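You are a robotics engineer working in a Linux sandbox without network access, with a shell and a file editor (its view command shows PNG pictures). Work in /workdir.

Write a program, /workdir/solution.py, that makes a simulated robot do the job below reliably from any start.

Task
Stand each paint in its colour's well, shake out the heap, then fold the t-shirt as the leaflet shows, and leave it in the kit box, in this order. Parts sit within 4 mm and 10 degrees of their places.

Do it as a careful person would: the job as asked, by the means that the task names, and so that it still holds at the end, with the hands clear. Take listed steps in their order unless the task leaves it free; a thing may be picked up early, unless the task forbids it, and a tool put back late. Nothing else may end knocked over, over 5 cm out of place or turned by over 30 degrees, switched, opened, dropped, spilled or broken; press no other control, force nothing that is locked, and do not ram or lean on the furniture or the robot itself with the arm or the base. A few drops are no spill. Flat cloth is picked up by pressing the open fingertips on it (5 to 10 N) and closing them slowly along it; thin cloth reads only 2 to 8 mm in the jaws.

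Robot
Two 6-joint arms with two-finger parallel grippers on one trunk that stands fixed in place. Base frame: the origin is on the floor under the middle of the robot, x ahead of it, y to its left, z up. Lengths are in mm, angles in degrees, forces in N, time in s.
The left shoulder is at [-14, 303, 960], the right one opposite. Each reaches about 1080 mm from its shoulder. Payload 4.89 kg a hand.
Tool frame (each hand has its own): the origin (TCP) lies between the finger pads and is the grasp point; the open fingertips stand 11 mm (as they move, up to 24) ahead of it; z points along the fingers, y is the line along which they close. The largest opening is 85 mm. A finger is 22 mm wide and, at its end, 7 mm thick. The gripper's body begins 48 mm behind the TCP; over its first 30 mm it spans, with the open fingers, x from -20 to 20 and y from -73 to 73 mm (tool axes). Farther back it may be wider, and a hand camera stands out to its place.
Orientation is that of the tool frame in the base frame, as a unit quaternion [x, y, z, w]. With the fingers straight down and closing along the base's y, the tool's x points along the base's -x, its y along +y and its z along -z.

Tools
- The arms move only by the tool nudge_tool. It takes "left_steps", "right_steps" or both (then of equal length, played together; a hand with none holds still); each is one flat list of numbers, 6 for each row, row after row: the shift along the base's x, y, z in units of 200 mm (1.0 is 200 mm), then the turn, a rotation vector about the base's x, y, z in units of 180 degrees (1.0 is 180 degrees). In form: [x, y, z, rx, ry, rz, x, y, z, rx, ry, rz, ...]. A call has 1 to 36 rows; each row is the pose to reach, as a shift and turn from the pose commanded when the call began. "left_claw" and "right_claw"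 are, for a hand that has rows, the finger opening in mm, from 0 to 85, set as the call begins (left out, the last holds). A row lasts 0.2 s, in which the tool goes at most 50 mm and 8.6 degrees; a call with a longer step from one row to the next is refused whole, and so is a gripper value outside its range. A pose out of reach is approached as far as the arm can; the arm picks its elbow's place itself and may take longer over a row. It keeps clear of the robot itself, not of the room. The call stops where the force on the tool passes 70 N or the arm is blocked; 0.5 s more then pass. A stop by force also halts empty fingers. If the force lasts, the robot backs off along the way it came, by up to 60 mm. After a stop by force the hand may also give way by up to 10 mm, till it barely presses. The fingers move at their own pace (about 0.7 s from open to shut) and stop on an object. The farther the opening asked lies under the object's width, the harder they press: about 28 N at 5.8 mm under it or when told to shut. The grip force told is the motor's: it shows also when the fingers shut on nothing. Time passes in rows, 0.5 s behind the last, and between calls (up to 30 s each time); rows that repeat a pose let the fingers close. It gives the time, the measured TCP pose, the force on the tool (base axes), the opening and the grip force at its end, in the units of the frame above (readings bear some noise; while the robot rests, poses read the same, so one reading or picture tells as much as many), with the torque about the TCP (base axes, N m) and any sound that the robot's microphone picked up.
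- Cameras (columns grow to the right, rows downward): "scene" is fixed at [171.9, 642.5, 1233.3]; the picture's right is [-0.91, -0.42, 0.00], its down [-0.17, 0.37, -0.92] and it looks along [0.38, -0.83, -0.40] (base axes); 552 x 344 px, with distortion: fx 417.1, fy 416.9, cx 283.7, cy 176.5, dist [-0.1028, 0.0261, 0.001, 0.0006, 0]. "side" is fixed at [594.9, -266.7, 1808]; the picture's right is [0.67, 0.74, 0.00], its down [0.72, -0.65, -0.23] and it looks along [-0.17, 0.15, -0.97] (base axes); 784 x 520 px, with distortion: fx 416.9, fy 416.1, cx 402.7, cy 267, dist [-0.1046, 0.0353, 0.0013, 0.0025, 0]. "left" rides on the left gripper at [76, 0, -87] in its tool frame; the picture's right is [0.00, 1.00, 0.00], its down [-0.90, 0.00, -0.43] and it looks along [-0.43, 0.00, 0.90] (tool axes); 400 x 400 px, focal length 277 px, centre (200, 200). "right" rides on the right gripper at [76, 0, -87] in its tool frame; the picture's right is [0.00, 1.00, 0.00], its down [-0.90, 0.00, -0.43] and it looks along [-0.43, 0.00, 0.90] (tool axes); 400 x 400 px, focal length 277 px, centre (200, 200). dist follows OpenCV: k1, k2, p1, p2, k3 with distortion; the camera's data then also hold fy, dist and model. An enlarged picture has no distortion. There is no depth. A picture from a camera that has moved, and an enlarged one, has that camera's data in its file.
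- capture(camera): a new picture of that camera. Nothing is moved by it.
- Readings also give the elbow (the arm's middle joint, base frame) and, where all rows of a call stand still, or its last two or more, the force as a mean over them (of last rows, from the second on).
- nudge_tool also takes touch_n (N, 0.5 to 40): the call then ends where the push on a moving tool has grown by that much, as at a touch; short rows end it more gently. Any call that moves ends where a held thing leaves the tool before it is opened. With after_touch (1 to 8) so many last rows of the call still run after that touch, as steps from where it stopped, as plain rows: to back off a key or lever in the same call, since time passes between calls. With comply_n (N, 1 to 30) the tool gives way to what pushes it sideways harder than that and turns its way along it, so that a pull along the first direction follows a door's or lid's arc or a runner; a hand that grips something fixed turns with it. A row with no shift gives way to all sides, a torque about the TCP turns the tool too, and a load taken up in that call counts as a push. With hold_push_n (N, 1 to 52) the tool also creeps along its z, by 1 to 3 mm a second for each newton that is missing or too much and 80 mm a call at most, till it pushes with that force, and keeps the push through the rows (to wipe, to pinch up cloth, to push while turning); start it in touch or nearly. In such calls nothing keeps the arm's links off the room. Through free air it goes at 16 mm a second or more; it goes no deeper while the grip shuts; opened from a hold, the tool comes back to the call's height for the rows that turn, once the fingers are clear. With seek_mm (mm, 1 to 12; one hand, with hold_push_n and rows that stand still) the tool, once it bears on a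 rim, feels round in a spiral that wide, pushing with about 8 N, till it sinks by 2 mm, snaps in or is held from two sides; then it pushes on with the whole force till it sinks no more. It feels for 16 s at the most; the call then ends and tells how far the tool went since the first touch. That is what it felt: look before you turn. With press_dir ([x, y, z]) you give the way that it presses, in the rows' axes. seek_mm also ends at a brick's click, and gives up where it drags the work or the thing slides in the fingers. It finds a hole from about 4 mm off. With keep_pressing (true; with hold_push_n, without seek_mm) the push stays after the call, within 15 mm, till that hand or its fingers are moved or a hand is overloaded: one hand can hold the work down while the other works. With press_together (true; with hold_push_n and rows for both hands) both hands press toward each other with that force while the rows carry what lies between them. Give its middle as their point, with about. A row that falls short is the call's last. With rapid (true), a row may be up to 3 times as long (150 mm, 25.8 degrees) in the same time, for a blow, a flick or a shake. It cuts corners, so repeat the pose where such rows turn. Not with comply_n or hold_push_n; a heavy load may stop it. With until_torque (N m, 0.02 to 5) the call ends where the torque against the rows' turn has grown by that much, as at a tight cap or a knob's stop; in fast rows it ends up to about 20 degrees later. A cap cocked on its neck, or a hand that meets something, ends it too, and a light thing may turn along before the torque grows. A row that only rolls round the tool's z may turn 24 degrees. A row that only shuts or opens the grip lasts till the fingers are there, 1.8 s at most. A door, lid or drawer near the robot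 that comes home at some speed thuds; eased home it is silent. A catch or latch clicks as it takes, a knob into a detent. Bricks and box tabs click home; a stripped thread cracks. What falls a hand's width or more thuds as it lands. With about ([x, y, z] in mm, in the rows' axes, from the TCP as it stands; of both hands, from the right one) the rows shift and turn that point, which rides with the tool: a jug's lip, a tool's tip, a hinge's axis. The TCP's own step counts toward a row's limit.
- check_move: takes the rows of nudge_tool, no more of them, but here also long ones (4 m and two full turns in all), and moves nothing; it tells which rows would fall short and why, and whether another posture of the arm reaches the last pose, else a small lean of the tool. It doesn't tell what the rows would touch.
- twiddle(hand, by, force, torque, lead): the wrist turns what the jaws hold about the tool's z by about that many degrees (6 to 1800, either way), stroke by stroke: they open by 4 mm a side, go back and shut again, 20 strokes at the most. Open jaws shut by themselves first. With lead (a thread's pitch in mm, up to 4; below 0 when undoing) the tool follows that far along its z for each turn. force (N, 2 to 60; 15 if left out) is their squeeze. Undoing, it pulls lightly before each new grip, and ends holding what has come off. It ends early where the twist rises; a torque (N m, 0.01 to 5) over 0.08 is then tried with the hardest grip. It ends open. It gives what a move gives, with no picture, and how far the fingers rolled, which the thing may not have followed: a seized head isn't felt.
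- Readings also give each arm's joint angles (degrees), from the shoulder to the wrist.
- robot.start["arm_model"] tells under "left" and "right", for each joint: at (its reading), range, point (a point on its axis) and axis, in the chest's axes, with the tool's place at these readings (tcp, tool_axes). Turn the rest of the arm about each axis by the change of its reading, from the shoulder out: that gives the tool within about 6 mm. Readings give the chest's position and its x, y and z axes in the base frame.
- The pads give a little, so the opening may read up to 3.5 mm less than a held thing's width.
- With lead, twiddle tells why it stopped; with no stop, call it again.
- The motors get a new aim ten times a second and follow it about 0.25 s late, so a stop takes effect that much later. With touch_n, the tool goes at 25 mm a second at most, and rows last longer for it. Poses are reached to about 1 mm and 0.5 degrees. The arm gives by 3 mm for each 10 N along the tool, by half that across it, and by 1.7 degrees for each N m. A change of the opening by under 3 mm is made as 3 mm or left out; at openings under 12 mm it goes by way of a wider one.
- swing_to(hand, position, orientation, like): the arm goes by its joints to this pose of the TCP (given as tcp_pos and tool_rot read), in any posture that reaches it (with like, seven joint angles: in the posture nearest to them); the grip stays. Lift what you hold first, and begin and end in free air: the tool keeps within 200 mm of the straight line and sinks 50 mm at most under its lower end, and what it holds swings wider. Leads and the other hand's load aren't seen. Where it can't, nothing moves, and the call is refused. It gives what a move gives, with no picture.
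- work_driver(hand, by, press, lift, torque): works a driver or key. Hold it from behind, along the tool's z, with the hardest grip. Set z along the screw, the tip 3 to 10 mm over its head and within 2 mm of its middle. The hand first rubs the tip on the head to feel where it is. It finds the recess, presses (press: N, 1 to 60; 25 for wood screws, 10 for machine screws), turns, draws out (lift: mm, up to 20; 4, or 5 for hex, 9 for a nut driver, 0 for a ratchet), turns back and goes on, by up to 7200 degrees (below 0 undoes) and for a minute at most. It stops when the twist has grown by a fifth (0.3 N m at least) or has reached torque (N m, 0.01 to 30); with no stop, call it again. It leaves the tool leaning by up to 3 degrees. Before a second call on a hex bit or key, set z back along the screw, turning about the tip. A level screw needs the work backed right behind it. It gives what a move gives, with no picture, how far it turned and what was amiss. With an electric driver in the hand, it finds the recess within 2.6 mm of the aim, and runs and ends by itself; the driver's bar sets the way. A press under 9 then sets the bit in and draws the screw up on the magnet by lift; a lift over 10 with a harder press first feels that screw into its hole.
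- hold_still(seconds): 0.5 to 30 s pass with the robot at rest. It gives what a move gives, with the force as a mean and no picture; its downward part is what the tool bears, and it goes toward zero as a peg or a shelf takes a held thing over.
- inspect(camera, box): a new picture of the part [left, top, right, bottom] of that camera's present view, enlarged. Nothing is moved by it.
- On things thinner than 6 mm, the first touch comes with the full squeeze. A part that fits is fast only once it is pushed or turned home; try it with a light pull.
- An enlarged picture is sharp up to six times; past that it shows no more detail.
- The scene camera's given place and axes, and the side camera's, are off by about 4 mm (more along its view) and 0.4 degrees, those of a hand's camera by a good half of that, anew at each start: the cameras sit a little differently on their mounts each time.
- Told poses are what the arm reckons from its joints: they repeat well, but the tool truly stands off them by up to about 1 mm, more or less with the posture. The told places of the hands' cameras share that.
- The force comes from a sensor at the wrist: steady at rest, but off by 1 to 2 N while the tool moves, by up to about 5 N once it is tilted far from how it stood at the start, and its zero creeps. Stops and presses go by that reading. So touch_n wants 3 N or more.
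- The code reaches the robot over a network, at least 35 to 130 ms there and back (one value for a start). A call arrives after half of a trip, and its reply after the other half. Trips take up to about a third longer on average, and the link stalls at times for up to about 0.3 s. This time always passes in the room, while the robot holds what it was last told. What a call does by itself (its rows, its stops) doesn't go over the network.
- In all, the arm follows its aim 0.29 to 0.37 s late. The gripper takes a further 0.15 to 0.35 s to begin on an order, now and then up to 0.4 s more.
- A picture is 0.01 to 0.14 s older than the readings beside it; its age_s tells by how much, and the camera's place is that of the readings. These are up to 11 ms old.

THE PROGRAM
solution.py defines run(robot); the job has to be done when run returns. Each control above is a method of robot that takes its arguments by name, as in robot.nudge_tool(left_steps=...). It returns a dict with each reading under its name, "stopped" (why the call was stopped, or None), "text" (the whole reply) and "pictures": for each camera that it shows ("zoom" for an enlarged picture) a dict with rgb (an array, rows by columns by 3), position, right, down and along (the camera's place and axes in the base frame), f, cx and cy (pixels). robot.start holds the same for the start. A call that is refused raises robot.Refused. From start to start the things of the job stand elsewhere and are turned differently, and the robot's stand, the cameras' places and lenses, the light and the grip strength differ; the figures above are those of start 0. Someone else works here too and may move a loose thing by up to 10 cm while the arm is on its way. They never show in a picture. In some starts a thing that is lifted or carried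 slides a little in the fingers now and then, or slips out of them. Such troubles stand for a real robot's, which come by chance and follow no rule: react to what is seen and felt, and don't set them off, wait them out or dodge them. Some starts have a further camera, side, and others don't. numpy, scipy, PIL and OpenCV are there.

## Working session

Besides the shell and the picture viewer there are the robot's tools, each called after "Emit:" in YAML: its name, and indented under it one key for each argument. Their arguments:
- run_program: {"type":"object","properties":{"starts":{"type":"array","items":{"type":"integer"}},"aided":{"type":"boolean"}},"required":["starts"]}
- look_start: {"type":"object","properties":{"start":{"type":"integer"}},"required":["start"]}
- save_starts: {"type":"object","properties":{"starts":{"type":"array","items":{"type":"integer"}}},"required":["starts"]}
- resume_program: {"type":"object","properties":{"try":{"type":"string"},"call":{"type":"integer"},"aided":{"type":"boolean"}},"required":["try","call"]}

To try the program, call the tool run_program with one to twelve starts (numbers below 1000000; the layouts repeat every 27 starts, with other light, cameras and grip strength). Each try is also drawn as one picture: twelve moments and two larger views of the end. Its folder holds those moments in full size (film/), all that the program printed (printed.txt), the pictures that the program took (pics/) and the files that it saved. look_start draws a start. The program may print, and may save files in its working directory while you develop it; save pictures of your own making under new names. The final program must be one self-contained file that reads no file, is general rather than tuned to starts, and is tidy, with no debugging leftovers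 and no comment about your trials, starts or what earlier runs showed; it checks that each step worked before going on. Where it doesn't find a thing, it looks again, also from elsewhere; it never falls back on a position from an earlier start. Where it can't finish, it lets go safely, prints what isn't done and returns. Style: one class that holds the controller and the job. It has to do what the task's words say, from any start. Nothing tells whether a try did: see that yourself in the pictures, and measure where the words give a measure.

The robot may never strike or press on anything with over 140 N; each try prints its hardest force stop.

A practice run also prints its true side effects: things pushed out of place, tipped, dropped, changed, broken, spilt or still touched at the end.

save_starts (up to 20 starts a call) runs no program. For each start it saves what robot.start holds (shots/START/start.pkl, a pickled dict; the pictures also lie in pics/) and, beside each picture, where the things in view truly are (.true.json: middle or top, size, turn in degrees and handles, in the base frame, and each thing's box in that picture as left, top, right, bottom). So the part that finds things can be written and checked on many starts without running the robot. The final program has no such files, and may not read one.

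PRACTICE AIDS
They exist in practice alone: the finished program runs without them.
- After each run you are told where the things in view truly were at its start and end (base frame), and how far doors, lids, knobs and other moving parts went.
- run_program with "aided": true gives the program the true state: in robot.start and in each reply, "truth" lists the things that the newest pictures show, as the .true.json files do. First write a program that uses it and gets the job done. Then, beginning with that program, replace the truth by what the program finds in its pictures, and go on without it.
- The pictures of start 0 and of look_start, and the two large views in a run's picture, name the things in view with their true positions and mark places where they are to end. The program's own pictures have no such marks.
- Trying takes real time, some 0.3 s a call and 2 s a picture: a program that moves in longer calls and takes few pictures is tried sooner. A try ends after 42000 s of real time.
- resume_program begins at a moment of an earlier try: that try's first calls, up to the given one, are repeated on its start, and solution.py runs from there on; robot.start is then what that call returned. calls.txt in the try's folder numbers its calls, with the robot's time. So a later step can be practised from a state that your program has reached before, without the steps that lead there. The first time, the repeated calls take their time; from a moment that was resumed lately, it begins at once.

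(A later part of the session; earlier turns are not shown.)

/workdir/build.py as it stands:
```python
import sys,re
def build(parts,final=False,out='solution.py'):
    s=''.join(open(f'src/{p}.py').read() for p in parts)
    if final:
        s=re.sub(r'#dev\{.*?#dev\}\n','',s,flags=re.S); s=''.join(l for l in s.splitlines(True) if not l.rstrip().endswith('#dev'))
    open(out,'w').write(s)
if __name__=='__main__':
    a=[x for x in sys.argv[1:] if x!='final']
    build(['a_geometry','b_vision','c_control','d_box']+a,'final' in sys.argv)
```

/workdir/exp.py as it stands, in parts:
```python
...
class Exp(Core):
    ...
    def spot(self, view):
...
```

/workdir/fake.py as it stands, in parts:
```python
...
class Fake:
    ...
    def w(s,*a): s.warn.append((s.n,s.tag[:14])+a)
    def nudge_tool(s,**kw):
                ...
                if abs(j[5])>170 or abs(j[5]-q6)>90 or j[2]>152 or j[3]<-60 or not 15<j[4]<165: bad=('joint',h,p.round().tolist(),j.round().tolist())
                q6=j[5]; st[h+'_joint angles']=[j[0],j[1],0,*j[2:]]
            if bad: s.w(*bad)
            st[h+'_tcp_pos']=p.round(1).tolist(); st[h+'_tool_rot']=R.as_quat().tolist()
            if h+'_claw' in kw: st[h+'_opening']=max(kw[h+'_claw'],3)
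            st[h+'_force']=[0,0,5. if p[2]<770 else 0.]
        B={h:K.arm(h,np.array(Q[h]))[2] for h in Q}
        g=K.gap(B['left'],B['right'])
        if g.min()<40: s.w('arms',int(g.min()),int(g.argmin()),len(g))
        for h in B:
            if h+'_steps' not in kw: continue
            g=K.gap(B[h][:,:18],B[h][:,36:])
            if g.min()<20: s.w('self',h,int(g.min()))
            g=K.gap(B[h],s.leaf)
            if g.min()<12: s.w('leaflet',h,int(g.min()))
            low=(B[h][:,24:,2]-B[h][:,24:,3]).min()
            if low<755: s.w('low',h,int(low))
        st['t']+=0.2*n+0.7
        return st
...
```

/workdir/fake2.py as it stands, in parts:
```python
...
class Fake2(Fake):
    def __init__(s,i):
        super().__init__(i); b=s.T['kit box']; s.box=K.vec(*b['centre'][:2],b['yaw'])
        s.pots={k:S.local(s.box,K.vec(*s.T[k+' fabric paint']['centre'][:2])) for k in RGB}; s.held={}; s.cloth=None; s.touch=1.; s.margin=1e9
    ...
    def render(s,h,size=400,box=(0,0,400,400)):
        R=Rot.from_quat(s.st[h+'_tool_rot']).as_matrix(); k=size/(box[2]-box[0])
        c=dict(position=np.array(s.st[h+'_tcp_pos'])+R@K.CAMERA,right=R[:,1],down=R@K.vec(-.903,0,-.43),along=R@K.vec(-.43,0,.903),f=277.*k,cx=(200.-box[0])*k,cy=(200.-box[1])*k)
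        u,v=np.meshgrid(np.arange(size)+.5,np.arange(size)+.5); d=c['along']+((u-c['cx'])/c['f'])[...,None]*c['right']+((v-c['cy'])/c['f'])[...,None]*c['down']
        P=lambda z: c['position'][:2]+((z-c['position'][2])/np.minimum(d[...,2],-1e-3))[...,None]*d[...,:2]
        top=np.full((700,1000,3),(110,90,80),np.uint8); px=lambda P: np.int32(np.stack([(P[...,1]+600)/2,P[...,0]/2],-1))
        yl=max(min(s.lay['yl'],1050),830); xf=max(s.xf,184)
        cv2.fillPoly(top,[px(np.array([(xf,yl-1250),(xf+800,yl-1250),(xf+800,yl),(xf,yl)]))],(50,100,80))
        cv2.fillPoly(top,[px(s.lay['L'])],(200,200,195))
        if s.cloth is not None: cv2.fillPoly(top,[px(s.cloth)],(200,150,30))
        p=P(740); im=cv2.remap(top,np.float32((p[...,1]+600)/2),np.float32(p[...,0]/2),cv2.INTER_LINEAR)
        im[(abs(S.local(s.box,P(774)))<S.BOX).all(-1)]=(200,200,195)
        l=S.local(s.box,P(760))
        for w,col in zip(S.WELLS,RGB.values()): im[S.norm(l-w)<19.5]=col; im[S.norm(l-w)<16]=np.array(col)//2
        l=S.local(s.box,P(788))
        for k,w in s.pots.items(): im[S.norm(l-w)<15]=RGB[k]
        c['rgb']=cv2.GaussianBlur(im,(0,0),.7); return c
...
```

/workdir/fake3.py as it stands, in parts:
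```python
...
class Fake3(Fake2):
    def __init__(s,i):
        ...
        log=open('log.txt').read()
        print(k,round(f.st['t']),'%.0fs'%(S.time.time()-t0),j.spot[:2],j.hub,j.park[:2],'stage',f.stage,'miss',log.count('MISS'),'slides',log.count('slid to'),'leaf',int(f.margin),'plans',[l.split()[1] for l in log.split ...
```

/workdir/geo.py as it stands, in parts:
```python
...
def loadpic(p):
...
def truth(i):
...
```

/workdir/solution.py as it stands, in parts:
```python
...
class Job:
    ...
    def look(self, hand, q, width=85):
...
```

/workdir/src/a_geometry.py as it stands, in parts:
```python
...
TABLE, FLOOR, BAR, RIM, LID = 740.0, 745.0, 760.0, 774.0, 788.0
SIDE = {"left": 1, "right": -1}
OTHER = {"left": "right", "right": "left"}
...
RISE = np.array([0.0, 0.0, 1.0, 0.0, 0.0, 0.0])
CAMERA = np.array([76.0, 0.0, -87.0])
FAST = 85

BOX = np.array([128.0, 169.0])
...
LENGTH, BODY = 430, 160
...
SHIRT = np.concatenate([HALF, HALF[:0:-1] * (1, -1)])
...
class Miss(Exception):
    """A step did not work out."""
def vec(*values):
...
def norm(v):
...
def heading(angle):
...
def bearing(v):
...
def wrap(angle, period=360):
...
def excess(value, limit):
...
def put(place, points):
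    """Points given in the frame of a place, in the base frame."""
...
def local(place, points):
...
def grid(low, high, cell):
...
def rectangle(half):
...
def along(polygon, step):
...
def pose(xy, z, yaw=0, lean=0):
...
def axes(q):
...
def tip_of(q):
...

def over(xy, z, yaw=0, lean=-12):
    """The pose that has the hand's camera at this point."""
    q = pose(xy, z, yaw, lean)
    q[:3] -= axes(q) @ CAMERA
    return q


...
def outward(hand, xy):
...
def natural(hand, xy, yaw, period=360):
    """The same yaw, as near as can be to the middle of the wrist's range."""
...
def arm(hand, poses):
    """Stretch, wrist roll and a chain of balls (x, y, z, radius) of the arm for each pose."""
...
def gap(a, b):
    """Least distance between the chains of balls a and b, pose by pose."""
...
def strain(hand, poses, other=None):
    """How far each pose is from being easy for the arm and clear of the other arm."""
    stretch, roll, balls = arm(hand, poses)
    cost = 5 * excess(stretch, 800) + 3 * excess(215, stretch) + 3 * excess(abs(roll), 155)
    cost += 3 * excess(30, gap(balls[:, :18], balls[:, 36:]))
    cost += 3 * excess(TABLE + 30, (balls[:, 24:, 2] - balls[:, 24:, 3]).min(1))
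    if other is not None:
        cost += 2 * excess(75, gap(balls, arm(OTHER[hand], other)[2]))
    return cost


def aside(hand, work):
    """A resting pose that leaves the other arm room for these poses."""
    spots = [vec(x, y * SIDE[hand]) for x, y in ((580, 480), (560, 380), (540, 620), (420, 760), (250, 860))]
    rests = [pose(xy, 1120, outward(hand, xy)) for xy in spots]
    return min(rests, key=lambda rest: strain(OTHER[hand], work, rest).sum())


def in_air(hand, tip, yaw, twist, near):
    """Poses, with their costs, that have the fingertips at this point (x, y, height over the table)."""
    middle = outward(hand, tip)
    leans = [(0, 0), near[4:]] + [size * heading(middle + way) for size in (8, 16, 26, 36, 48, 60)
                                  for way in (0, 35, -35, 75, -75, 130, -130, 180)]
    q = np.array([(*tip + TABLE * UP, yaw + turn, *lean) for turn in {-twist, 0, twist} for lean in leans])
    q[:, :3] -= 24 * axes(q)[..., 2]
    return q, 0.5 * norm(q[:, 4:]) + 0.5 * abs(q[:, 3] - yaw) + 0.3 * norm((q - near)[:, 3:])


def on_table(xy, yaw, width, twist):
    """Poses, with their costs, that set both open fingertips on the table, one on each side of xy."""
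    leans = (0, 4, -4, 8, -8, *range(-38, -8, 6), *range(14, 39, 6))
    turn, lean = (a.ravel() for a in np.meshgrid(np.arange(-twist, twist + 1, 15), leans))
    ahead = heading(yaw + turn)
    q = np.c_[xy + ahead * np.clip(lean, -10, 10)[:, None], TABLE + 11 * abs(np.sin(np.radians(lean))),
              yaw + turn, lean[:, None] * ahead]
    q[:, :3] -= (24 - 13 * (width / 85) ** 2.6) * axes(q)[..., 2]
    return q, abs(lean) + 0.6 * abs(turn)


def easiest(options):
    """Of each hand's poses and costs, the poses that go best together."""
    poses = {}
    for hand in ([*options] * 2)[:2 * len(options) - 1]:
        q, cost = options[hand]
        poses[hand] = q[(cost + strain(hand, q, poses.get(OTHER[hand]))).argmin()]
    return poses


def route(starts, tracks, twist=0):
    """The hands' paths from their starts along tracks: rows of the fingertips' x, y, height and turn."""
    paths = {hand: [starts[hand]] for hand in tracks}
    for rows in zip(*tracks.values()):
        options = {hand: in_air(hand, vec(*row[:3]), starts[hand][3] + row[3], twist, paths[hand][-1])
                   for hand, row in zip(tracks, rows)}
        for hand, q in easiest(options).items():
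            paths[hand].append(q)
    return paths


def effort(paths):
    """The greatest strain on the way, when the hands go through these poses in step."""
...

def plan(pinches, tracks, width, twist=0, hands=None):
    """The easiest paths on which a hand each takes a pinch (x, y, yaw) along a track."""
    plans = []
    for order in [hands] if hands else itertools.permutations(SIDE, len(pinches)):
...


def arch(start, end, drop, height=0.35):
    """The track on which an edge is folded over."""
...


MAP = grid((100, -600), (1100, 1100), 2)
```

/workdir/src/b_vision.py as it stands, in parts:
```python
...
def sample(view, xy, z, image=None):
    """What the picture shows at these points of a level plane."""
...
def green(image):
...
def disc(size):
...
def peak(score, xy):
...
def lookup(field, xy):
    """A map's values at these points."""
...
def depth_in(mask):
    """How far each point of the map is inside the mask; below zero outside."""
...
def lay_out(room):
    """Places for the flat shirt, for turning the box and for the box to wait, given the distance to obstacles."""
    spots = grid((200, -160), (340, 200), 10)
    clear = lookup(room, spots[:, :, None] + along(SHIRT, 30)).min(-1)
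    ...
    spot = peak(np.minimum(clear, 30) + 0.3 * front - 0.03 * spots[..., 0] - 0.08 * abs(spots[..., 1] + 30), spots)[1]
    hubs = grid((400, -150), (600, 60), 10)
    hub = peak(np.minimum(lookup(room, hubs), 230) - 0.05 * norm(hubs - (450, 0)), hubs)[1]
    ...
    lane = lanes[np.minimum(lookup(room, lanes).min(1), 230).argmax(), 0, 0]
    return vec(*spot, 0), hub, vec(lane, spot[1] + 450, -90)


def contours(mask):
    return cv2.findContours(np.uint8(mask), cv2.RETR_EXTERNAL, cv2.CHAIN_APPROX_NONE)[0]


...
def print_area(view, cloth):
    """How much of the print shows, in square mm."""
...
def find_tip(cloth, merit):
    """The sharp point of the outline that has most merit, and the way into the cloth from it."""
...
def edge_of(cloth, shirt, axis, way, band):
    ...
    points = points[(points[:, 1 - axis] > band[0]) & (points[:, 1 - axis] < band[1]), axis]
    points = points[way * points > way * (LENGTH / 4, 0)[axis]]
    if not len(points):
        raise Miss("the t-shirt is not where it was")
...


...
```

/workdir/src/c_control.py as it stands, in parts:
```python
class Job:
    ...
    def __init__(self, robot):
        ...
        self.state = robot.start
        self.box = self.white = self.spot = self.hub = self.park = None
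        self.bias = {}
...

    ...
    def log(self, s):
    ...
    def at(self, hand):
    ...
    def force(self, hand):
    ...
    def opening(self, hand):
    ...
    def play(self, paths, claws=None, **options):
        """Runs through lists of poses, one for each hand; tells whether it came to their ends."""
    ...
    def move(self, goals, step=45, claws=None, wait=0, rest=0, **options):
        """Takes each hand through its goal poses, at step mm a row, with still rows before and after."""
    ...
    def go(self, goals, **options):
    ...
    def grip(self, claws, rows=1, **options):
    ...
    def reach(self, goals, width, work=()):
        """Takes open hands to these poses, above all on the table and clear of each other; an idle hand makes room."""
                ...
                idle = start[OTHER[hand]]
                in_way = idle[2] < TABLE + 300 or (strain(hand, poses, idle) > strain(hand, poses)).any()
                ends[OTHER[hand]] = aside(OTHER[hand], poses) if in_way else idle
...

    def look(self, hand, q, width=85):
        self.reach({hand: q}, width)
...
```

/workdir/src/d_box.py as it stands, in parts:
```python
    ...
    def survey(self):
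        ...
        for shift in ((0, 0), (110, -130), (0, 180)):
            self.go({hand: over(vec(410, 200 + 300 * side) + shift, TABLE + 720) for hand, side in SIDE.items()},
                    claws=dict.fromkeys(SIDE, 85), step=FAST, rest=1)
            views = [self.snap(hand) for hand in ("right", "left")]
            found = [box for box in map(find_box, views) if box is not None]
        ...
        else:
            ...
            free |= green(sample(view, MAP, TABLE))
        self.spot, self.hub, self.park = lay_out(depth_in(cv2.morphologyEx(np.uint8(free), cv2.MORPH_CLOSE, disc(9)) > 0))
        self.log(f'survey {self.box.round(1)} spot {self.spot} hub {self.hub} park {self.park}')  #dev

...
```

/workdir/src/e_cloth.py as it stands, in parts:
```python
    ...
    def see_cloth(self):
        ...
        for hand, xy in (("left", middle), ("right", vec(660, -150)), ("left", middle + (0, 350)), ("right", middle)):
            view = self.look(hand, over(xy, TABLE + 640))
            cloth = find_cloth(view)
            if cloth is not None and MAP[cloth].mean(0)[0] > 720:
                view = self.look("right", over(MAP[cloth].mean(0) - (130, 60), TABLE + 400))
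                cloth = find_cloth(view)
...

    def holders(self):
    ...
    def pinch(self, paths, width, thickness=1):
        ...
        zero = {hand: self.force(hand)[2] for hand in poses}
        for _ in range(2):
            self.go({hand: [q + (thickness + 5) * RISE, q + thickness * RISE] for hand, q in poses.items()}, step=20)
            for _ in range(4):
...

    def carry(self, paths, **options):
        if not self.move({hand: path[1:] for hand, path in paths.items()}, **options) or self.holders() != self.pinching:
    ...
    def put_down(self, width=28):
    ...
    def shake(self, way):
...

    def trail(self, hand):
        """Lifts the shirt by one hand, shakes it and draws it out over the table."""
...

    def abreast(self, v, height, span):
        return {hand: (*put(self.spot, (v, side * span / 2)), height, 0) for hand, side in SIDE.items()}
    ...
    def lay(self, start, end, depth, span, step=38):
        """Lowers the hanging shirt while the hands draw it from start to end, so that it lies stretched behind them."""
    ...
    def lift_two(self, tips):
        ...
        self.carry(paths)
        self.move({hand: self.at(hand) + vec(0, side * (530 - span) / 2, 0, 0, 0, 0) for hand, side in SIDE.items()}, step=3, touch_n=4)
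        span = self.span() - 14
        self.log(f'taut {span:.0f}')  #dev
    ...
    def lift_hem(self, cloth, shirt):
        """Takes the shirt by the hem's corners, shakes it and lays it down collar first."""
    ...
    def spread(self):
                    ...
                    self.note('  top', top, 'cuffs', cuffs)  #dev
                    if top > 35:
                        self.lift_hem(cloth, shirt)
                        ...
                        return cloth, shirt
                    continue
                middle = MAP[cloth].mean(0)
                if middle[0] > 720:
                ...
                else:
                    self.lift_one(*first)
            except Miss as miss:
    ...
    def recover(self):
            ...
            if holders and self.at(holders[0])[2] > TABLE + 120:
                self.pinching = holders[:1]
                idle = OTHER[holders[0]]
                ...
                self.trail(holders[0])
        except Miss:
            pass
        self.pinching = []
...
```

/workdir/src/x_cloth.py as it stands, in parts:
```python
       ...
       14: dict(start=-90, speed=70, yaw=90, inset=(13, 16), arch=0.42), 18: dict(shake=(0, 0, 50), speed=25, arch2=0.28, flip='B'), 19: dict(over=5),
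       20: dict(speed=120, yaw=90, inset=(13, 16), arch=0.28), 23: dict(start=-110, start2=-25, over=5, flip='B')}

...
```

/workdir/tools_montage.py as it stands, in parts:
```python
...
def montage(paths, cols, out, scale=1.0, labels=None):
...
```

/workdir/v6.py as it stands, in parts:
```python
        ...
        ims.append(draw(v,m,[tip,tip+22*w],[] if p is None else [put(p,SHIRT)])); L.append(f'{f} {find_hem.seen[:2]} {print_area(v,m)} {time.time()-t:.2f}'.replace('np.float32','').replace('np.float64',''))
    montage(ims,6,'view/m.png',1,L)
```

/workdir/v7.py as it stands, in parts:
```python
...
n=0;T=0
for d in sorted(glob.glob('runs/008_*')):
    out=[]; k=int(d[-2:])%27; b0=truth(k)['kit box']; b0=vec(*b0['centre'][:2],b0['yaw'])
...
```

```bash
cd /workdir && python - <<'E'
p='src/a_geometry.py'; s=open(p).read()
old=s[s.index('def easiest('):s.index('def route(')]
new='''def easiest(options):
    """Of each hand's poses and costs, the poses that go best together."""
    ranked = {}
    for hand, (q, cost) in options.items():
        cost = cost + strain(hand, q)
        order = cost.argsort()[:28]
        ranked[hand] = q[order], cost[order]
    picks = (0, 0)
    if len(options) == 2:
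        (a, cost_a), (b, cost_b) = ((arm(hand, q)[2], cost) for hand, (q, cost) in ranked.items())
        if gap(a[:1], b[:1])[0] < APART:
            costs = cost_a[:, None] + cost_b + [2 * excess(APART, gap(balls[None], b)) for balls in a]
            picks = np.unravel_index(costs.argmin(), costs.shape)
    return {hand: ranked[hand][0][pick] for hand, pick in zip(options, picks)}


'''
s=s.replace(old,new).replace("excess(75, gap(balls, arm","excess(APART, gap(balls, arm").replace("FAST = 85\n","FAST, APART = 85, 65\n")
s=s.replace("return q, abs(lean) + 0.6 * abs(turn)","return q, abs(lean) + lean**2 / 50 + 0.6 * abs(turn)")
s=s.replace("return q, 0.5 * norm(q[:, 4:]) + 0.5","lean = norm(q[:, 4:])\n    return q, 0.4 * lean + lean**2 / 200 + 0.5")
s=s.replace("(24 - 13 * (width / 85) ** 2.6) * axes(q)","(24 - drawn_in(width)) * axes(q)")
s=s.replace('''def over(xy, z''','''def drawn_in(width):
    """How far the fingertips draw back when they open this wide."""
    return 13 * (width / 85) ** 2.6


def over(xy, z''')
open(p,'w').write(s)

p='src/e_cloth.py'; s=open(p).read()
old=s[s.index('        for _ in range(2):\n            self.go({hand: [q + (thickness'):s.index('    def carry(')]
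new='''        for press in (7.5, 10):
            self.go({hand: [q + (thickness + 5) * RISE, q + thickness * RISE] for hand, q in poses.items()}, step=20)
            for _ in range(4):
                extra = {hand: self.force(hand)[2] - zero[hand] - press for hand in poses}
                self.log('pressed ' + str(np.round([*extra.values()], 1) + press))  #dev
                if all(abs(value) < 2.5 for value in extra.values()):
                    break
                self.go({hand: self.at(hand) + np.clip(extra[hand] / 3, -2.5, 3) * RISE for hand in poses})
            self.pinching = list(paths)
            rises = [*drawn_in(width) * vec(0.1, 0.4, 0.8, 1, 1.1, 1.2), 8]
            self.play({hand: [self.at(hand) + rise * RISE for rise in rises] for hand in poses}, dict.fromkeys(poses, 0))
            self.log('pinched')  #dev
            poses = {hand: q for hand, q in poses.items() if self.opening(hand) < 1.5}
            if not poses:
                return
            width += 12
            self.grip(dict.fromkeys(poses, width), 4)
        raise Miss("the fingers do not get hold of the t-shirt")

'''
s=s.replace(old,new)
old=s[s.index('    def trail('):s.index('    def abreast(')]
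new='''    def trail_track(self, hand, tip, yaw):
        """The track on which one hand lifts the shirt, and then draws it out across the table."""
        far, near = put(self.spot, [(330, -225 * SIDE[hand]), (60, 235 * SIDE[hand])])
        back = tip[:2] - (excess(tip[0], 600) / 2, excess(tip[0], 720) / 4)
        turn = wrap(natural(hand, far, yaw) - yaw)
        heights = np.maximum(tip[2] - TABLE, (230, 540))
        lift = [(*(tip[:2] + back) / 2, heights[0], 0), (*back, heights[1], 0), (far[0], back[1], 620, 0), (*far, 640, turn)]
        return lift + [(*far + f * (near - far), height, turn) for f, height in ((0, 570), (0.45, 290), (0.9, 45), (1, 12))]

    def trail(self, paths):
        self.carry({hand: path[:5] for hand, path in paths.items()})
        self.shake((0, 0, -70))
        self.carry({hand: path[4:] for hand, path in paths.items()})
        self.put_down()

    def lift_one(self, tip, inward, hand):
        pinch = vec(*tip + 24 * inward, bearing(inward))
        paths = plan([pinch], [self.trail_track(hand, vec(*pinch[:2], TABLE), outward(hand, tip))], 36, 45, [hand])
        self.pinch(paths, 36)
        self.trail(paths)

'''
s=s.replace(old,new)
s=s.replace("self.lift_one(*first)",'self.lift_one(*first, "left" if first[0][1] > self.spot[1] + 150 else "right")')
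old=s[s.index('                self.pinching = holders[:1]'):s.index('        except Miss:\n            pass')]
new='''                hand, idle, q = holders[0], OTHER[holders[0]], self.at(holders[0])
                paths = route({hand: q}, {hand: self.trail_track(hand, tip_of(q), q[3])}, 30)
                self.pinching = [hand]
                self.move({idle: aside(idle, paths[hand])}, claws={idle: 40}, wait=3)
                self.trail(paths)
'''
s=s.replace(old,new)
open(p,'w').write(s)
E
python build.py e_cloth x_cloth && (python fake3.py 0 1 2 3 4 5 6 7 8 9 10 11 12 13 > f1.txt 2>&1 &  mkdir -p /tmp/w2 && cd /tmp/w2 && ln -sf /workdir/shots /workdir/layouts.pkl . && PYTHONPATH=/workdir python /workdir/fake3.py 14 15 16 17 18 19 20 21 22 23 24 25 26 > /workdir/f2.txt 2>&1; sleep 25); cat f1.txt f2.txt | cut -c1-330
```

```text
Traceback (most recent call last):
  File "/workdir/fake3.py", line 2, in <module>
    from fake2 import *
  File "/workdir/fake2.py", line 2, in <module>
    from fake import *
  File "/workdir/fake.py", line 2, in <module>
    import sys, pickle, numpy as np, copy, cv2
ModuleNotFoundError: No module named 'cv2'
```

```bash
cd /workdir && cat > dry.sh <<'E'
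#!/bin/bash
# dry run on two cores: dry.sh "0 1 2" "3 4 5"
cd /workdir; python fake3.py $1 > f1.txt 2>&1 &
mkdir -p /tmp/w2; cd /tmp/w2; ln -sf /workdir/shots /workdir/layouts.pkl .; python /workdir/fake3.py $2 > /workdir/f2.txt 2>&1
wait; cat /workdir/f1.txt /workdir/f2.txt | cut -c1-330
E
chmod +x dry.sh; pkill -f fake3; ./dry.sh "$(seq 0 13)" "$(seq 14 26)"
```

```text
0 376 19s [230. -30.] [450.   0.] [430. 420.] stage 8 miss 0 slides 3 leaf 35 plans ['0', '0', '4', '1'] 1 26 box [ 421.2 -1 arms -7 7 9
1 357 18s [270. -40.] [470.   0.] [460. 410.] stage 8 miss 0 slides 3 leaf 52 plans ['0', '0', '3', '1'] 0 
2 376 19s [290.  50.] [470.   0.] [470. 500.] stage 8 miss 0 slides 3 leaf 51 plans ['0', '0', '3', '1'] 2 76 PARKED [470.   unreachable right [800.0, -20.0, 1039.0]; 77 seen unreachable right [848.0, -24.0, 971.0]
3 356 19s [330. -10.] [520.   0.] [520. 440.] stage 8 miss 0 slides 3 leaf 71 plans ['0', '0', '3', '1'] 11 74 PARKED [520. 4 unreachable left [576.0, -10.0, 1279.0]; 75 PARKED [520. 4 unreachable left [576.0, -10.0, 1279.0]; 75 PARKED [520. 4 unreachable right [879.0, -187.0, 1039.0]; 76 seen unreachable right [933.0, -206.0, 9
4 355 19s [230.  70.] [450.  20.] [430. 520.] stage 8 miss 0 slides 3 leaf 78 plans ['0', '0', '3', '0'] 0 
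5 365 19s [270.  30.] [470.   0.] [470. 480.] stage 8 miss 0 slides 3 leaf 56 plans ['0', '0', '3', '1'] 0 
6 358 18s [250. -40.] [470. -30.] [470. 410.] stage 8 miss 0 slides 3 leaf 14 plans ['0', '0', '3', '1'] 0 
7 359 18s [240. -50.] [440.   0.] [400. 400.] stage 8 miss 0 slides 3 leaf 3 plans ['0', '0', '3', '1'] 9 128 shaken leaflet left 11; 129 laid leaflet left 11; 132 seen leaflet left 2; 133 pressed [5. 5. leaflet left 1; 134 pressed [5. 5. leaflet left 1
8 348 19s [290. -30.] [470.   0.] [470. 420.] stage 8 miss 0 slides 3 leaf 76 plans ['0', '0', '3', '1'] 2 75 PARKED [470.1  unreachable right [789.0, -49.0, 1039.0]; 76 seen unreachable right [807.0, -50.0, 1014.0]
9 366 19s [240. -30.] [450.   0.] [430. 420.] stage 8 miss 0 slides 3 leaf 62 plans ['0', '0', '3', '1'] 0 
10 356 19s [250. -30.] [430.   0.] [400. 420.] stage 8 miss 0 slides 3 leaf 17 plans ['0', '0', '3', '1'] 22 119 seen leaflet left 1; 120 pressed [5. 5. leaflet left 1; 121 pressed [5. 5. leaflet left 0; 122 pressed [5. 5. leaflet left 0; 123 pressed [5. 5. leaflet left 0
11 372 19s [240.  30.] [450.   0.] [410. 480.] stage 8 miss 0 slides 3 leaf 49 plans ['0', '0', '3', '1'] 0 
12 371 19s [210. -30.] [450.   0.] [430. 420.] stage 8 miss 0 slides 3 leaf 25 plans ['0', '0', '3', '1'] 0 
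13 349 20s [240.  20.] [450.   0.] [420. 470.] stage 8 miss 0 slides 3 leaf 76 plans ['0', '0', '3', '1'] 0 
14 358 19s [300.  30.] [480.   0.] [480. 480.] stage 8 miss 0 slides 3 leaf 31 plans ['0', '0', '3', '1'] 0 
15 362 19s [280. -30.] [470.   0.] [470. 420.] stage 8 miss 0 slides 3 leaf 38 plans ['0', '0', '3', '1'] 0 
16 381 19s [240.  90.] [450.  30.] [420. 540.] stage 8 miss 0 slides 3 leaf 39 plans ['0', '0', '3', '1'] 0 
17 359 19s [290. -30.] [470.   0.] [470. 420.] stage 8 miss 0 slides 3 leaf 16 plans ['0', '0', '3', '1'] 2 76 PARKED [470.   unreachable right [843.0, -168.0, 1039.0]; 77 seen unreachable right [875.0, -175.0, 988.0]
18 367 19s [270.  80.] [480.  30.] [470. 530.] stage 8 miss 0 slides 3 leaf 49 plans ['0', '0', '3', '2'] 2 76 PARKED [470. 5 unreachable right [858.0, -32.0, 1039.0]; 77 seen joint right [932.0, -50.0, 908.0] [18.0, 72.0, 15.0, 99.0, 79.0, -87.0]
19 349 19s [290. -30.] [460.   0.] [450. 420.] stage 8 miss 0 slides 3 leaf 44 plans ['0', '0', '3', '1'] 0 
20 351 18s [260. -30.] [460.   0.] [460. 420.] stage 8 miss 0 slides 3 leaf 53 plans ['0', '0', '3', '1'] 0 
21 361 18s [280.  50.] [480.   0.] [480. 500.] stage 8 miss 0 slides 3 leaf 78 plans ['0', '0', '3', '1'] 0 
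22 357 19s [320. -10.] [520.   0.] [520. 440.] stage 8 miss 0 slides 3 leaf 54 plans ['0', '0', '3', '1'] 11 74 PARKED [520. 4 unreachable left [566.0, -10.0, 1279.0]; 75 PARKED [520. 4 unreachable left [566.0, -10.0, 1279.0]; 75 PARKED [520. 4 unreachable right [894.0, -188.0, 1039.0]; 76 seen unreachable right [951.0, -205.0, 
23 358 19s [340.  40.] [520.   0.] [520. 490.] stage 8 miss 0 slides 3 leaf 53 plans ['0', '0', '3', '1'] 2 75 PARKED [520.   unreachable right [873.0, -61.0, 1039.0]; 76 seen unreachable right [946.0, -81.0, 903.0]
24 358 19s [210.  80.] [450.  20.] [420. 530.] stage 8 miss 0 slides 3 leaf 44 plans ['0', '0', '3', '0'] 0 
25 354 19s [340.  90.] [530.  30.] [520. 540.] stage 8 miss 0 slides 3 leaf 85 plans ['0', '0', '3', '1'] 2 75 PARKED [520.   unreachable right [852.0, -78.0, 1039.0]; 76 seen unreachable right [909.0, -95.0, 937.0]
26 365 19s [300. -30.] [470.   0.] [470. 420.] stage 8 miss 0 slides 3 leaf 102 plans ['0', '0', '3', '1'] 9 74 PARKED [469.9  unreachable left [546.0, -30.0, 1279.0]; 75 PARKED [469.9  unreachable left [546.0, -30.0, 1279.0]; 87 laid unreachable left [546.0, -30.0, 1279.0]; 102 laid unreachable left [546.0, -30.0, 1279.0]; 117 
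```

```bash
cd /workdir && python - <<'E'
p='src/b_vision.py'; s=open(p).read()
old=s[s.index('    spots = grid((200, -160)'):s.index('    hubs = grid(')]
new='''    spots, choices = grid((200, -160), (320, 200), 10), []
    needed = np.vstack([along(SHIRT, 30), (LENGTH, BODY + 50), (LENGTH + 30, BODY + 50)])
    for yaw in (0, -5, -10, -15):
        clear = np.minimum(lookup(room, spots[:, :, None] + put(vec(0, 0, yaw), needed)), 25)
        front = np.minimum(lookup(room, spots), 60)
        merit = clear.min(-1) + clear.mean(-1) + 0.3 * front - 0.03 * spots[..., 0] - 0.08 * abs(spots[..., 1] + 30) + yaw
        choices.append((merit.max(), *peak(merit, spots)[1], yaw))
    spot = vec(*max(choices)[1:])
'''
s=s.replace(old,new).replace("return vec(*spot, 0), hub,","return spot, hub,")
open(p,'w').write(s)
p='src/a_geometry.py'; s=open(p).read()
s=s.replace('''def in_air(''','''def vantage(hand, xy, height):
    """The pose from which the hand's camera looks at this point from as nearly above as is easy."""
    slants = np.arange(0, 46, 5)
    q = np.array([over(xy - height * np.tan(np.radians(slant)) * heading(yaw), TABLE + height, yaw, 0.8 * slant - 12)
                  for slant in slants for yaw in (0, outward(hand, xy))])
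    return q[(strain(hand, q) + np.repeat(slants, 2) + abs(q[:, 3]) / 20).argmin()]


def in_air(''')
open(p,'w').write(s)
p='src/e_cloth.py'; s=open(p).read()
s=s.replace("view = self.look(hand, over(xy, TABLE + 640))","view = self.look(hand, vantage(hand, xy, 620))")
s=s.replace('over(MAP[cloth].mean(0) - (130, 60), TABLE + 400)','vantage("right", MAP[cloth].mean(0) - (30, 50), 400)')
open(p,'w').write(s)
E
python build.py e_cloth x_cloth && cat > v8.py <<'E'
from solution import *
from geo import loadpic, truth
from tools_montage import montage
import glob,pickle
LAY=pickle.load(open('layouts.pkl','rb'))
ims=[];L=[]
for d in sorted(glob.glob('runs/008_*')):
    k=int(d[-2:])%27; b=truth(k)['kit box']; box=vec(*b['centre'][:2],b['yaw'])
    views=[loadpic(d+'/pics/002_right.png'),loadpic(d+'/pics/003_left.png')]
    free=(abs(local(box,MAP))-BOX).max(-1)<22
    for v in views: free|=green(sample(v,MAP,TABLE))
    free=cv2.morphologyEx(np.uint8(free),cv2.MORPH_CLOSE,disc(9))>0
    room=depth_in(free); spot,hub,park=lay_out(room)
    im=np.ascontiguousarray(np.where(free[...,None],sample(views[0],MAP,TABLE)//2+40,0).astype(np.uint8)); px=lambda p: np.int32((p-MAP[0,0])/2)[...,::-1]
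    for poly,c in ((put(spot,SHIRT),(255,255,0)),(put(park,rectangle(BOX)),(255,255,255)),(LAY[k]['L'],(255,0,0)),(hub+212*heading(np.arange(0,360,10)),(0,255,255))): cv2.polylines(im,[px(poly)],True,c,2)
    ims.append(im[::-1,::-1][50:,100:800].copy()); L.append(f'{k} {spot} {hub} {park[:2]} {lookup(room,put(spot,along(SHIRT,30))).min():.0f}')
montage(ims,4,'view/m.png',0.5,L)
E
python v8.py
```

```text
(no output)
```

View /workdir/view/m.png

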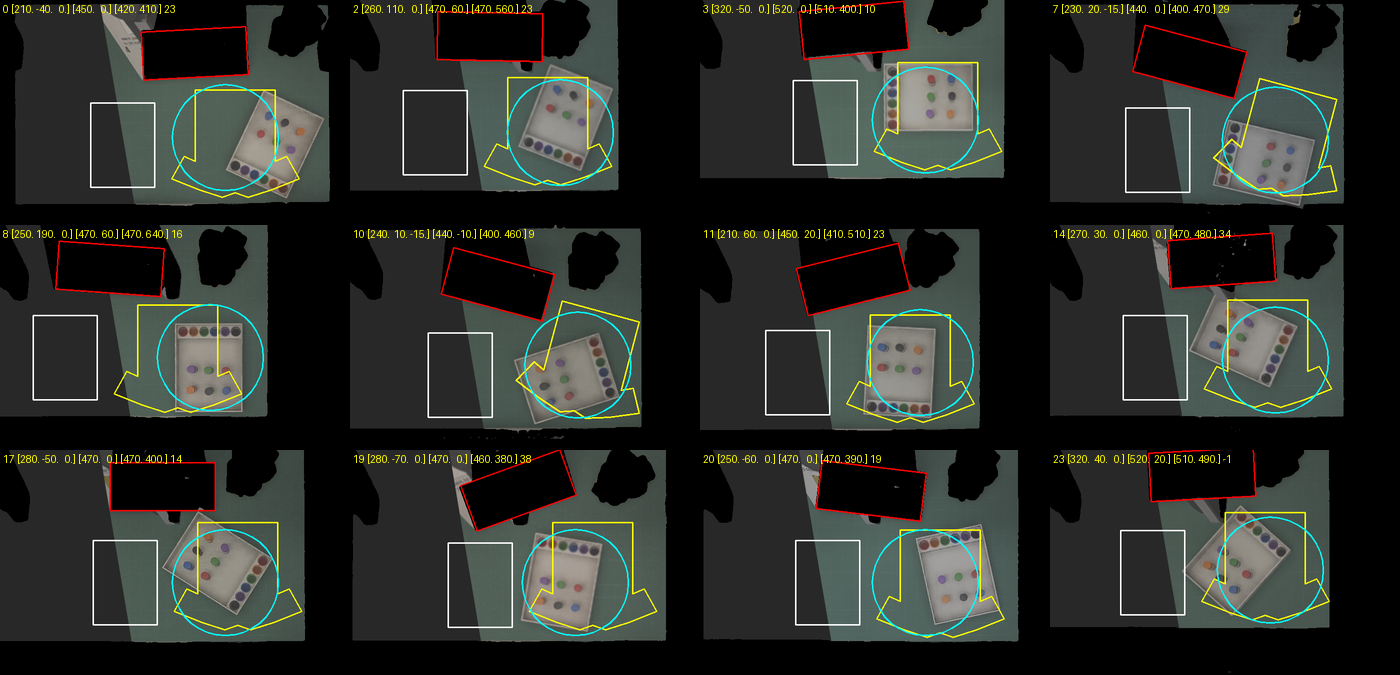

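```bash
cd /workdir && python - <<'E'
p='src/d_box.py'; s=open(p).read()
old=s[s.index('            self.go({hand: over(vec(410'):s.index('            views = [self.snap')]
new='''            self.reach({hand: over(vec(370, 180 + 240 * side) + shift, TABLE + 720, 0, -8) for hand, side in SIDE.items()}, 85)
'''
s=s.replace(old,new); open(p,'w').write(s)
p='fake2.py'; s=open(p).read()
s=s.replace("yl=max(min(s.lay['yl'],1050),830);","yl={2:1088,8:1088,18:1088,23:1030,10:1000,7:1000}.get(s.i,max(min(s.lay['yl'],1050),830));").replace("super().__init__(i); b=","super().__init__(i); s.i=i; b=")
open(p,'w').write(s)
E
python build.py e_cloth x_cloth && ./dry.sh "0 2 3 7 8" "10 18 22 25 19"; python - <<'E'
import subprocess
E
python fake3.py 0 >/dev/null; head -12 log.txt | cut -c1-200
```

```text
0 375 21s [210. -30.] [450.   0.] [430. 420.] stage 8 miss 0 slides 3 leaf 35 plans ['0', '0', '3', '1'] 1 16 box [ 421.2 -1 arms -7 3 5
2 382 21s [270. 120.] [460.  60.] [470. 570.] stage 8 miss 0 slides 3 leaf 51 plans ['0', '0', '3', '1'] 0 
3 358 20s [310. -20.] [520.   0.] [520. 430.] stage 8 miss 0 slides 3 leaf 71 plans ['0', '0', '3', '1'] 0 
7 361 20s [250.  30.] [440.   0.] [400. 480.] stage 8 miss 0 slides 3 leaf 2 plans ['0', '0', '3', '1'] 9 119 seen leaflet left 8; 120 pressed [5. 5. leaflet left 8; 121 pressed [5. 5. leaflet left 7; 122 pressed [5. 5. leaflet left 7; 123 pressed [5. 5. leaflet left 7
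8 351 21s [300. 130.] [460.  60.] [470. 580.] stage 8 miss 0 slides 3 leaf 76 plans ['0', '0', '3', '2'] 0 
10 355 21s [250.  10.] [430.   0.] [400. 460.] stage 8 miss 0 slides 3 leaf 17 plans ['0', '0', '3', '1'] 9 128 shaken leaflet left -20; 129 laid leaflet left -20; 131 seen leaflet right 6; 132 seen leaflet right 0; 133 pressed [5. 5. leaflet right 10
18 367 21s [250. 100.] [470.  60.] [460. 550.] stage 8 miss 0 slides 3 leaf 58 plans ['0', '0', '3', '1'] 0 
22 357 20s [310. -10.] [520.   0.] [520. 440.] stage 8 miss 0 slides 3 leaf 54 plans ['0', '0', '3', '1'] 0 
25 353 20s [320.  70.] [530.  30.] [520. 520.] stage 8 miss 0 slides 3 leaf 85 plans ['0', '0', '3', '1'] 0 
19 350 21s [270. -50.] [460.   0.] [450. 400.] stage 8 miss 0 slides 3 leaf 46 plans ['0', '0', '3', '1'] 0 
variant 0 {'shake': (-60, 0, 25), 'start': -55, 'start2': -100, 'speed': 38, 'yaw': 0, 'inset': (20, 13), 'over': 0, 'arch': 0.35, 'arch2': 0.35, 'open': 28, 'short': 4, 'flip': 'A'}
[2.5s real 1] survey [ 421.1 -195.    64. ] spot [210. -30.   0.] hub [450.   0.] park [430. 420. -90.] L[433, 420, 1363, 0, -8, 0] o85.0 F[0, 0, 0.0] R[433, -60, 1363, 0, -8, 0] o85.0 F[0, 0, 0.0]
[8.7s real 2] box [ 421.1 -194.8   64. ] loose {'red': [63.0, -12.0], 'orange': [-69.0, -85.0], 'green': [-2.0, -11.0], 'blue': [66.0, -89.0], 'purple': [-66.0, -7.0], 'black': [0.0, -90.0]} L[419, -2
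[15.3s real 3] bias [0. 0.] L[342, -308, 891, -138, 0, 0] o44.0 F[0, 0, 0.0] R[580, -480, 1120, -7, 0, 0] o85.0 F[0, 0, 0.0]
[22.6s real 3] gripped purple [ 398.9 -255. ] [399.0, -255.0, 766.0] L[399, -255, 799, -116, 0, 0] o30 F[0, 0, 0.0] R[580, -480, 1120, -7, 0, 0] o85.0 F[0, 0, 0.0]
[27.4s real 3] above [321.8 -78.2] [ 321.8  -78.2  819.  -116.     0.     0. ] L[322, -78, 819, -116, 0, 0] o30 F[0, 0, 0.0] R[580, -480, 1120, -7, 0, 0] o85.0 F[0, 0, 0.0]
[28.3s real 3] down [ 321.8  -78.2  798.5 -116.     0.     0. ] L[322, -78, 798, -116, 0, 0] o30 F[0, 0, 0.0] R[580, -480, 1120, -7, 0, 0] o85.0 F[0, 0, 0.0]
[31.9s real 4] box [ 421.2 -194.7   64. ] loose {'red': [62.0, -11.0], 'orange': [-69.0, -85.0], 'green': [-2.0, -11.0], 'blue': [65.0, -88.0], 'black': [-0.0, -91.0]} L[419, -256, 1049, -116, 5, 11] 
[39.2s real 4] gripped red [ 460. -141.] [460.0, -141.0, 766.0] L[460, -141, 799, -116, 0, 0] o30 F[0, 0, 0.0] R[560, -380, 1120, 5, 0, 0] o85.0 F[0, 0, 0.0]
[44.2s real 4] above [ 249.7 -225.6] [ 249.7 -225.6  819.  -116.     0.     0. ] L[250, -226, 819, -116, 0, 0] o30 F[0, 0, 0.0] R[560, -380, 1120, 5, 0, 0] o85.0 F[0, 0, 0.0]
[45.1s real 4] down [ 249.7 -225.6  798.5 -116.     0.     0. ] L[250, -226, 798, -116, 0, 0] o30 F[0, 0, 0.0] R[560, -380, 1120, 5, 0, 0] o85.0 F[0, 0, 0.0]
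[49.7s real 5] box [ 421.2 -194.7   64.1] loose {'orange': [-69.0, -85.0], 'green': [-2.0, -11.0], 'blue': [65.0, -88.0], 'black': [0.0, -91.0]} L[419, -256, 1049, -116, 5, 11] o85.0 F[0, 0, 0.0] R[25
```

```bash
cd /workdir && python - <<'E'
p='src/a_geometry.py'; s=open(p).read()
old=s[s.index('def aside('):s.index('def vantage(')]
new='''def leeway(hand, q, work):
    """The least distance between the arm in this pose and the other arm in any of the work's poses."""
    return gap(arm(hand, q)[2], arm(OTHER[hand], work)[2]).min()


def aside(hand, work):
    """A resting pose that leaves the other arm room for these poses."""
    spots = [vec(x, y * SIDE[hand]) for x, y in ((580, 480), (560, 380), (540, 620), (420, 760), (250, 860))]
    rests = [pose(xy, 1120, outward(hand, xy)) for xy in spots]
    return max(rests, key=lambda rest: min(leeway(hand, rest, work), 2 * APART))


'''
s=s.replace(old,new)
old=s[s.index('def plan('):s.index('def arch(')]
s=s.replace(old,'')
open(p,'w').write(s)
p='src/c_control.py'; s=open(p).read()
s=s.replace("(strain(hand, poses, idle) > strain(hand, poses)).any()","leeway(OTHER[hand], idle, poses) < APART + 15")
s=s.replace('''    def look(''','''    def plan(self, pinches, tracks, width, twist=0, hands=None):
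        """The easiest paths on which a hand each takes a pinch (x, y, yaw) along a track."""
        plans = []
        for order in [hands] if hands else itertools.permutations(SIDE, len(pinches)):
            for spins in itertools.product((0, 180), repeat=len(pinches)):
                starts = easiest({hand: on_table(pinch[:2], natural(hand, pinch, pinch[2] + spin), width, twist)
                                  for hand, pinch, spin in zip(order, pinches, spins)})
                paths = route(starts, dict(zip(order, tracks)), twist)
                cost = effort(paths)
                for hand, path in paths.items():
                    _, roll, balls = arm(hand, path)
                    low = balls[(balls[..., 2] < TABLE + 160) & (balls[..., 0] > 560) & (balls[..., 1] > 0)]
                    cost += norm(np.array(path)[:, 4:]).mean() / 2 + norm(path[0][4:]) / 2 + abs(roll).max() / 24
                    cost += excess(low[:, 3] + 15, lookup(self.room, low[:, :2])).max() if len(low) else 0
                plans.append((cost, paths))
        return min(plans, key=lambda option: option[0])[1]

    def look(''').replace("self.box = self.white = self.spot","self.box = self.white = self.room = self.spot")
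open(p,'w').write(s)
p='src/d_box.py'; s=open(p).read()
s=s.replace('''        self.spot, self.hub, self.park = lay_out(depth_in(cv2.morphologyEx(np.uint8(free), cv2.MORPH_CLOSE, disc(9)) > 0))
''','''        self.room = depth_in(cv2.morphologyEx(np.uint8(free), cv2.MORPH_CLOSE, disc(9)) > 0)
        self.spot, self.hub, self.park = lay_out(self.room)
''')
open(p,'w').write(s)
p='src/e_cloth.py'; s=open(p).read()
s=s.replace("paths = plan(","paths = self.plan("); open(p,'w').write(s)
p='src/b_vision.py'; s=open(p).read()
s=s.replace("needed = np.vstack([along(SHIRT, 30), (LENGTH, BODY + 50), (LENGTH + 30, BODY + 50)])","needed = np.vstack([along(SHIRT, 30), (LENGTH - 20, BODY + 45), (LENGTH + 25, BODY + 45)])").replace("for yaw in (0, -5, -10, -15):","for yaw in (0, -5, -10, -15, -20):").replace("0.3 * front - 0.03 * spots[..., 0] - 0.08 * abs(spots[..., 1] + 30) + yaw","0.2 * front - 0.03 * spots[..., 0] - 0.08 * abs(spots[..., 1] + 30) + yaw / 2")
open(p,'w').write(s)
E
sed -i 's/j.spot\[:2\]/j.spot/' fake3.py; python build.py e_cloth x_cloth && ./dry.sh "0 7 6 12" "10 19 24 20"
```

```text
0 375 21s [210. -30.   0.] [450.   0.] [430. 420.] stage 8 miss 0 slides 3 leaf 35 plans ['0', '0', '3', '1'] 1 16 box [ 421.2 -1 arms 7 6 8
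7 360 22s [250.  30. -15.] [440.   0.] [400. 480.] stage 8 miss 0 slides 3 leaf 2 plans ['0', '0', '3', '1'] 0 
6 360 21s [250. -40.   0.] [470. -30.] [470. 410.] stage 8 miss 0 slides 3 leaf 15 plans ['0', '0', '3', '1'] 0 
12 370 21s [200. -30.   0.] [450.   0.] [430. 420.] stage 8 miss 0 slides 3 leaf 24 plans ['0', '0', '3', '1'] 0 
10 354 21s [220.  20. -15.] [430.   0.] [400. 470.] stage 8 miss 0 slides 3 leaf 17 plans ['0', '0', '3', '2'] 7 132 seen leaflet right 0; 133 pressed [5. 5. leaflet right -1; 134 pressed [5. 5. leaflet right -1; 135 pressed [5. 5. leaflet right -1; 136 pressed [5. 5. leaflet right -1
19 351 21s [270. -30.   0.] [460.   0.] [450. 420.] stage 8 miss 0 slides 3 leaf 44 plans ['0', '0', '3', '1'] 0 
24 359 21s [210.  90.   0.] [450.  20.] [420. 540.] stage 8 miss 0 slides 3 leaf 44 plans ['0', '0', '3', '4'] 0 
20 352 21s [250. -30.   0.] [460.   0.] [460. 420.] stage 8 miss 0 slides 3 leaf 53 plans ['0', '0', '3', '1'] 0 
```

```bash
cd /workdir && python - <<'E'
p='src/b_vision.py'; s=open(p).read()
old=s[s.index('    hubs = grid('):s.index('def contours')]
new='''    lanes = grid((400, -100), (520, spot[1] + 560), 10)
    lane = lanes[np.minimum(lookup(room, lanes[:, 20:]).min(1), 230).argmax(), :17]
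    hub = peak(np.minimum(lookup(room, lane), 230) - 0.05 * abs(lane[:, 1]), lane)[1]
    return spot, hub, vec(hub[0], spot[1] + 450, -90)


'''
s=s.replace(old,new); open(p,'w').write(s)
p='fake.py'; s=open(p).read()
s=s.replace("s.w('leaflet',h,int(g.min()))","s.w('leaflet',h,int(g.min()),'ball',int((np.linalg.norm(B[h][g.argmin()][:,None,:3]-s.leaf[0][None,:,:3],axis=-1).min(1)-B[h][g.argmin()][:,3]).argmin())//6,Q[h][g.argmin()].round().tolist())")
s=s.replace("s.w('arms',int(g.min()),int(g.argmin()),len(g))","s.w('arms',int(g.min()),int(g.argmin()),len(g),[Q[h][min(g.argmin(),len(Q[h])-1)].round().astype(int).tolist() for h in Q])")
open(p,'w').write(s)
E
sed -i 's/\[:90\] for w in f.warn\[:5\]/[:130] for w in f.warn[:2]/' fake3.py; python build.py e_cloth x_cloth && ./dry.sh "0 7" "10 6"
```

```text
0 375 21s [210. -30.   0.] [430.   0.] [430. 420.] stage 8 miss 0 slides 3 leaf 55 plans ['0', '0', '3', '1'] 1 16 box [ 421.2 -1 arms 7 6 8 [[217, -293, 863, -116, 0, 0], [250, -860, 1120, -67, 0, 0]]
7 360 20s [250.  30. -15.] [400. -30.] [400. 480.] stage 8 miss 0 slides 3 leaf 37 plans ['0', '0', '3', '1'] 0 
10 357 21s [220.  20. -15.] [400.   0.] [400. 470.] stage 8 miss 0 slides 3 leaf 41 plans ['0', '0', '3', '2'] 7 132 seen leaflet right 0 ball 9 [653.0, 55.0, 764.0, -15.0, -0.0, 0.0]; 133 pressed [5. 5. leaflet right -1 ball 9 [653.0, 55.0, 763.0, -15.0, -0.0, 0.0]
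6 360 20s [250. -40.   0.] [470. -30.] [470. 410.] stage 8 miss 0 slides 3 leaf 15 plans ['0', '0', '3', '1'] 0 
```

```bash
cd /workdir && head -8 runs/008_start27/log.txt | cut -c1-220; grep -c SHORT runs/008_start27/log.txt; grep -n "stopped\|SHORT" runs/008_start27/log.txt | cut -c1-150 | head -5; sed -i 's/ 20: dict(speed=120/ 10: dict(speed=120/' src/x_cloth.py; python build.py e_cloth x_cloth
```

```text
[2.5s real 9] survey [ 422.2 -194.7   64.7] L[466, 500, 1359, 0, -12, 0] o85.2 F[-0.7, 0.2, 0.1] R[466, -100, 1359, 0, -12, 0] o85.2 F[-0.8, 0.3, 0.3]
[8.7s real 24] box [ 419.  -194.6   64.5] loose {'red': [63.0, -14.0], 'orange': [-70.0, -88.0], 'green': [-2.0, -12.0], 'blue': [65.0, -90.0], 'purple': [-67.0, -8.0], 'black': [0.0, -94.0]} L[420, -255, 1049, -115, 5, 
[15.9s real 40] bias [-1.66  1.54] L[340, -308, 891, -139, 0, 0] o44.4 F[0.5, 0.2, 0.5] R[250, -861, 1120, -67, 0, 0] o85.2 F[0.2, -0.2, 0.0]
[25.1s real 63] gripped purple [ 397.6 -254.9] [398.0, -255.0, 767.0] L[398, -255, 799, -116, 0, 0] o29.9 F[0.4, 0.1, 0.4] R[250, -861, 1120, -67, 0, 0] o85.2 F[0.0, 0.0, -0.5]
[29.9s real 77] above [322.2 -76.6] [ 3.222e+02 -7.640e+01  8.188e+02 -1.150e+02  2.000e-01 -0.000e+00] L[322, -76, 819, -115, 0, 0] o29.9 F[-0.1, -0.4, 0.3] R[250, -861, 1120, -67, 0, 0] o85.2 F[0.1, 0.0, -0.2]
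  stopped: stopped in row 1 (left hand): the force on the tool changed by as much as was asked; the commanded pose now li
[31.1s real 81] down [ 3.221e+02 -7.680e+01  8.149e+02 -1.152e+02  1.000e-01 -1.000e-01] L[322, -77, 815, -115, 0, 0] o29.9 F[0.6, -0.1, 0.5] R[250, -861, 1120, -67, 0, 0] o85.2 F[0.0, 0.1, -0.3]
  stopped: stopped in row 2 (left hand): it sank and bears again, or is held from two sides; the commanded pose is now th
0
6:  stopped: stopped in row 1 (left hand): the force on the tool changed by as much as was asked; the commanded pose now li
8:  stopped: stopped in row 2 (left hand): it sank and bears again, or is held from two sides; the commanded pose is now th
```

```bash
cd /workdir && python - <<'E'
p='src/b_vision.py'; s=open(p).read()
s=s.replace("    points = points[way * points > way * (LENGTH / 4, 0)[axis]]\n",""); open(p,'w').write(s)
p='src/e_cloth.py'; s=open(p).read()
old=s[s.index('                    if top > 35:'):s.index('                    continue\n                middle')]
new='''                    hems = self.v['hems'] = self.v.get('hems', 0)  #dev
                    if top < 45 and print_area(view, cloth) > 2500:
                        self.lift_one(*find_tip(cloth, lambda p: -p[:, 1]), "left")
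                    elif hems < 3 and (top > 35 or hems < 2 and any(cuff is None for cuff in cuffs)):
                        if hems: self.v.update(start=self.v['start2'], start2=self.v['start'], speed=38 if self.v['speed'] != 38 else 80)  #dev
                        self.v['hems'] += 1  #dev
                        self.lift_hem(cloth, shirt)
                    else:
                        return cloth, shirt
'''
s=s.replace(old,new)
s=s.replace("""        self.move({hand: self.at(hand) + vec(0, side * (530 - span) / 2, 0, 0, 0, 0) for hand, side in SIDE.items()}, step=3, touch_n=4)
""","""        pull = vec(*heading(self.spot[2] + 90) * (530 - span) / 2, 0, 0, 0, 0)
        self.move({hand: self.at(hand) + side * pull for hand, side in SIDE.items()}, step=3, touch_n=4)
""")
open(p,'w').write(s)
E
python build.py e_cloth x_cloth && ./dry.sh "18" "14"
```

```text
18 367 20s [250. 100.   0.] [460.  60.] [460. 550.] stage 8 miss 0 slides 3 leaf 59 plans ['0', '0', '3', '1'] 0 
14 361 20s [280.  20.   0.] [480.   0.] [480. 470.] stage 8 miss 0 slides 3 leaf 32 plans ['0', '0', '3', '1'] 0 
```

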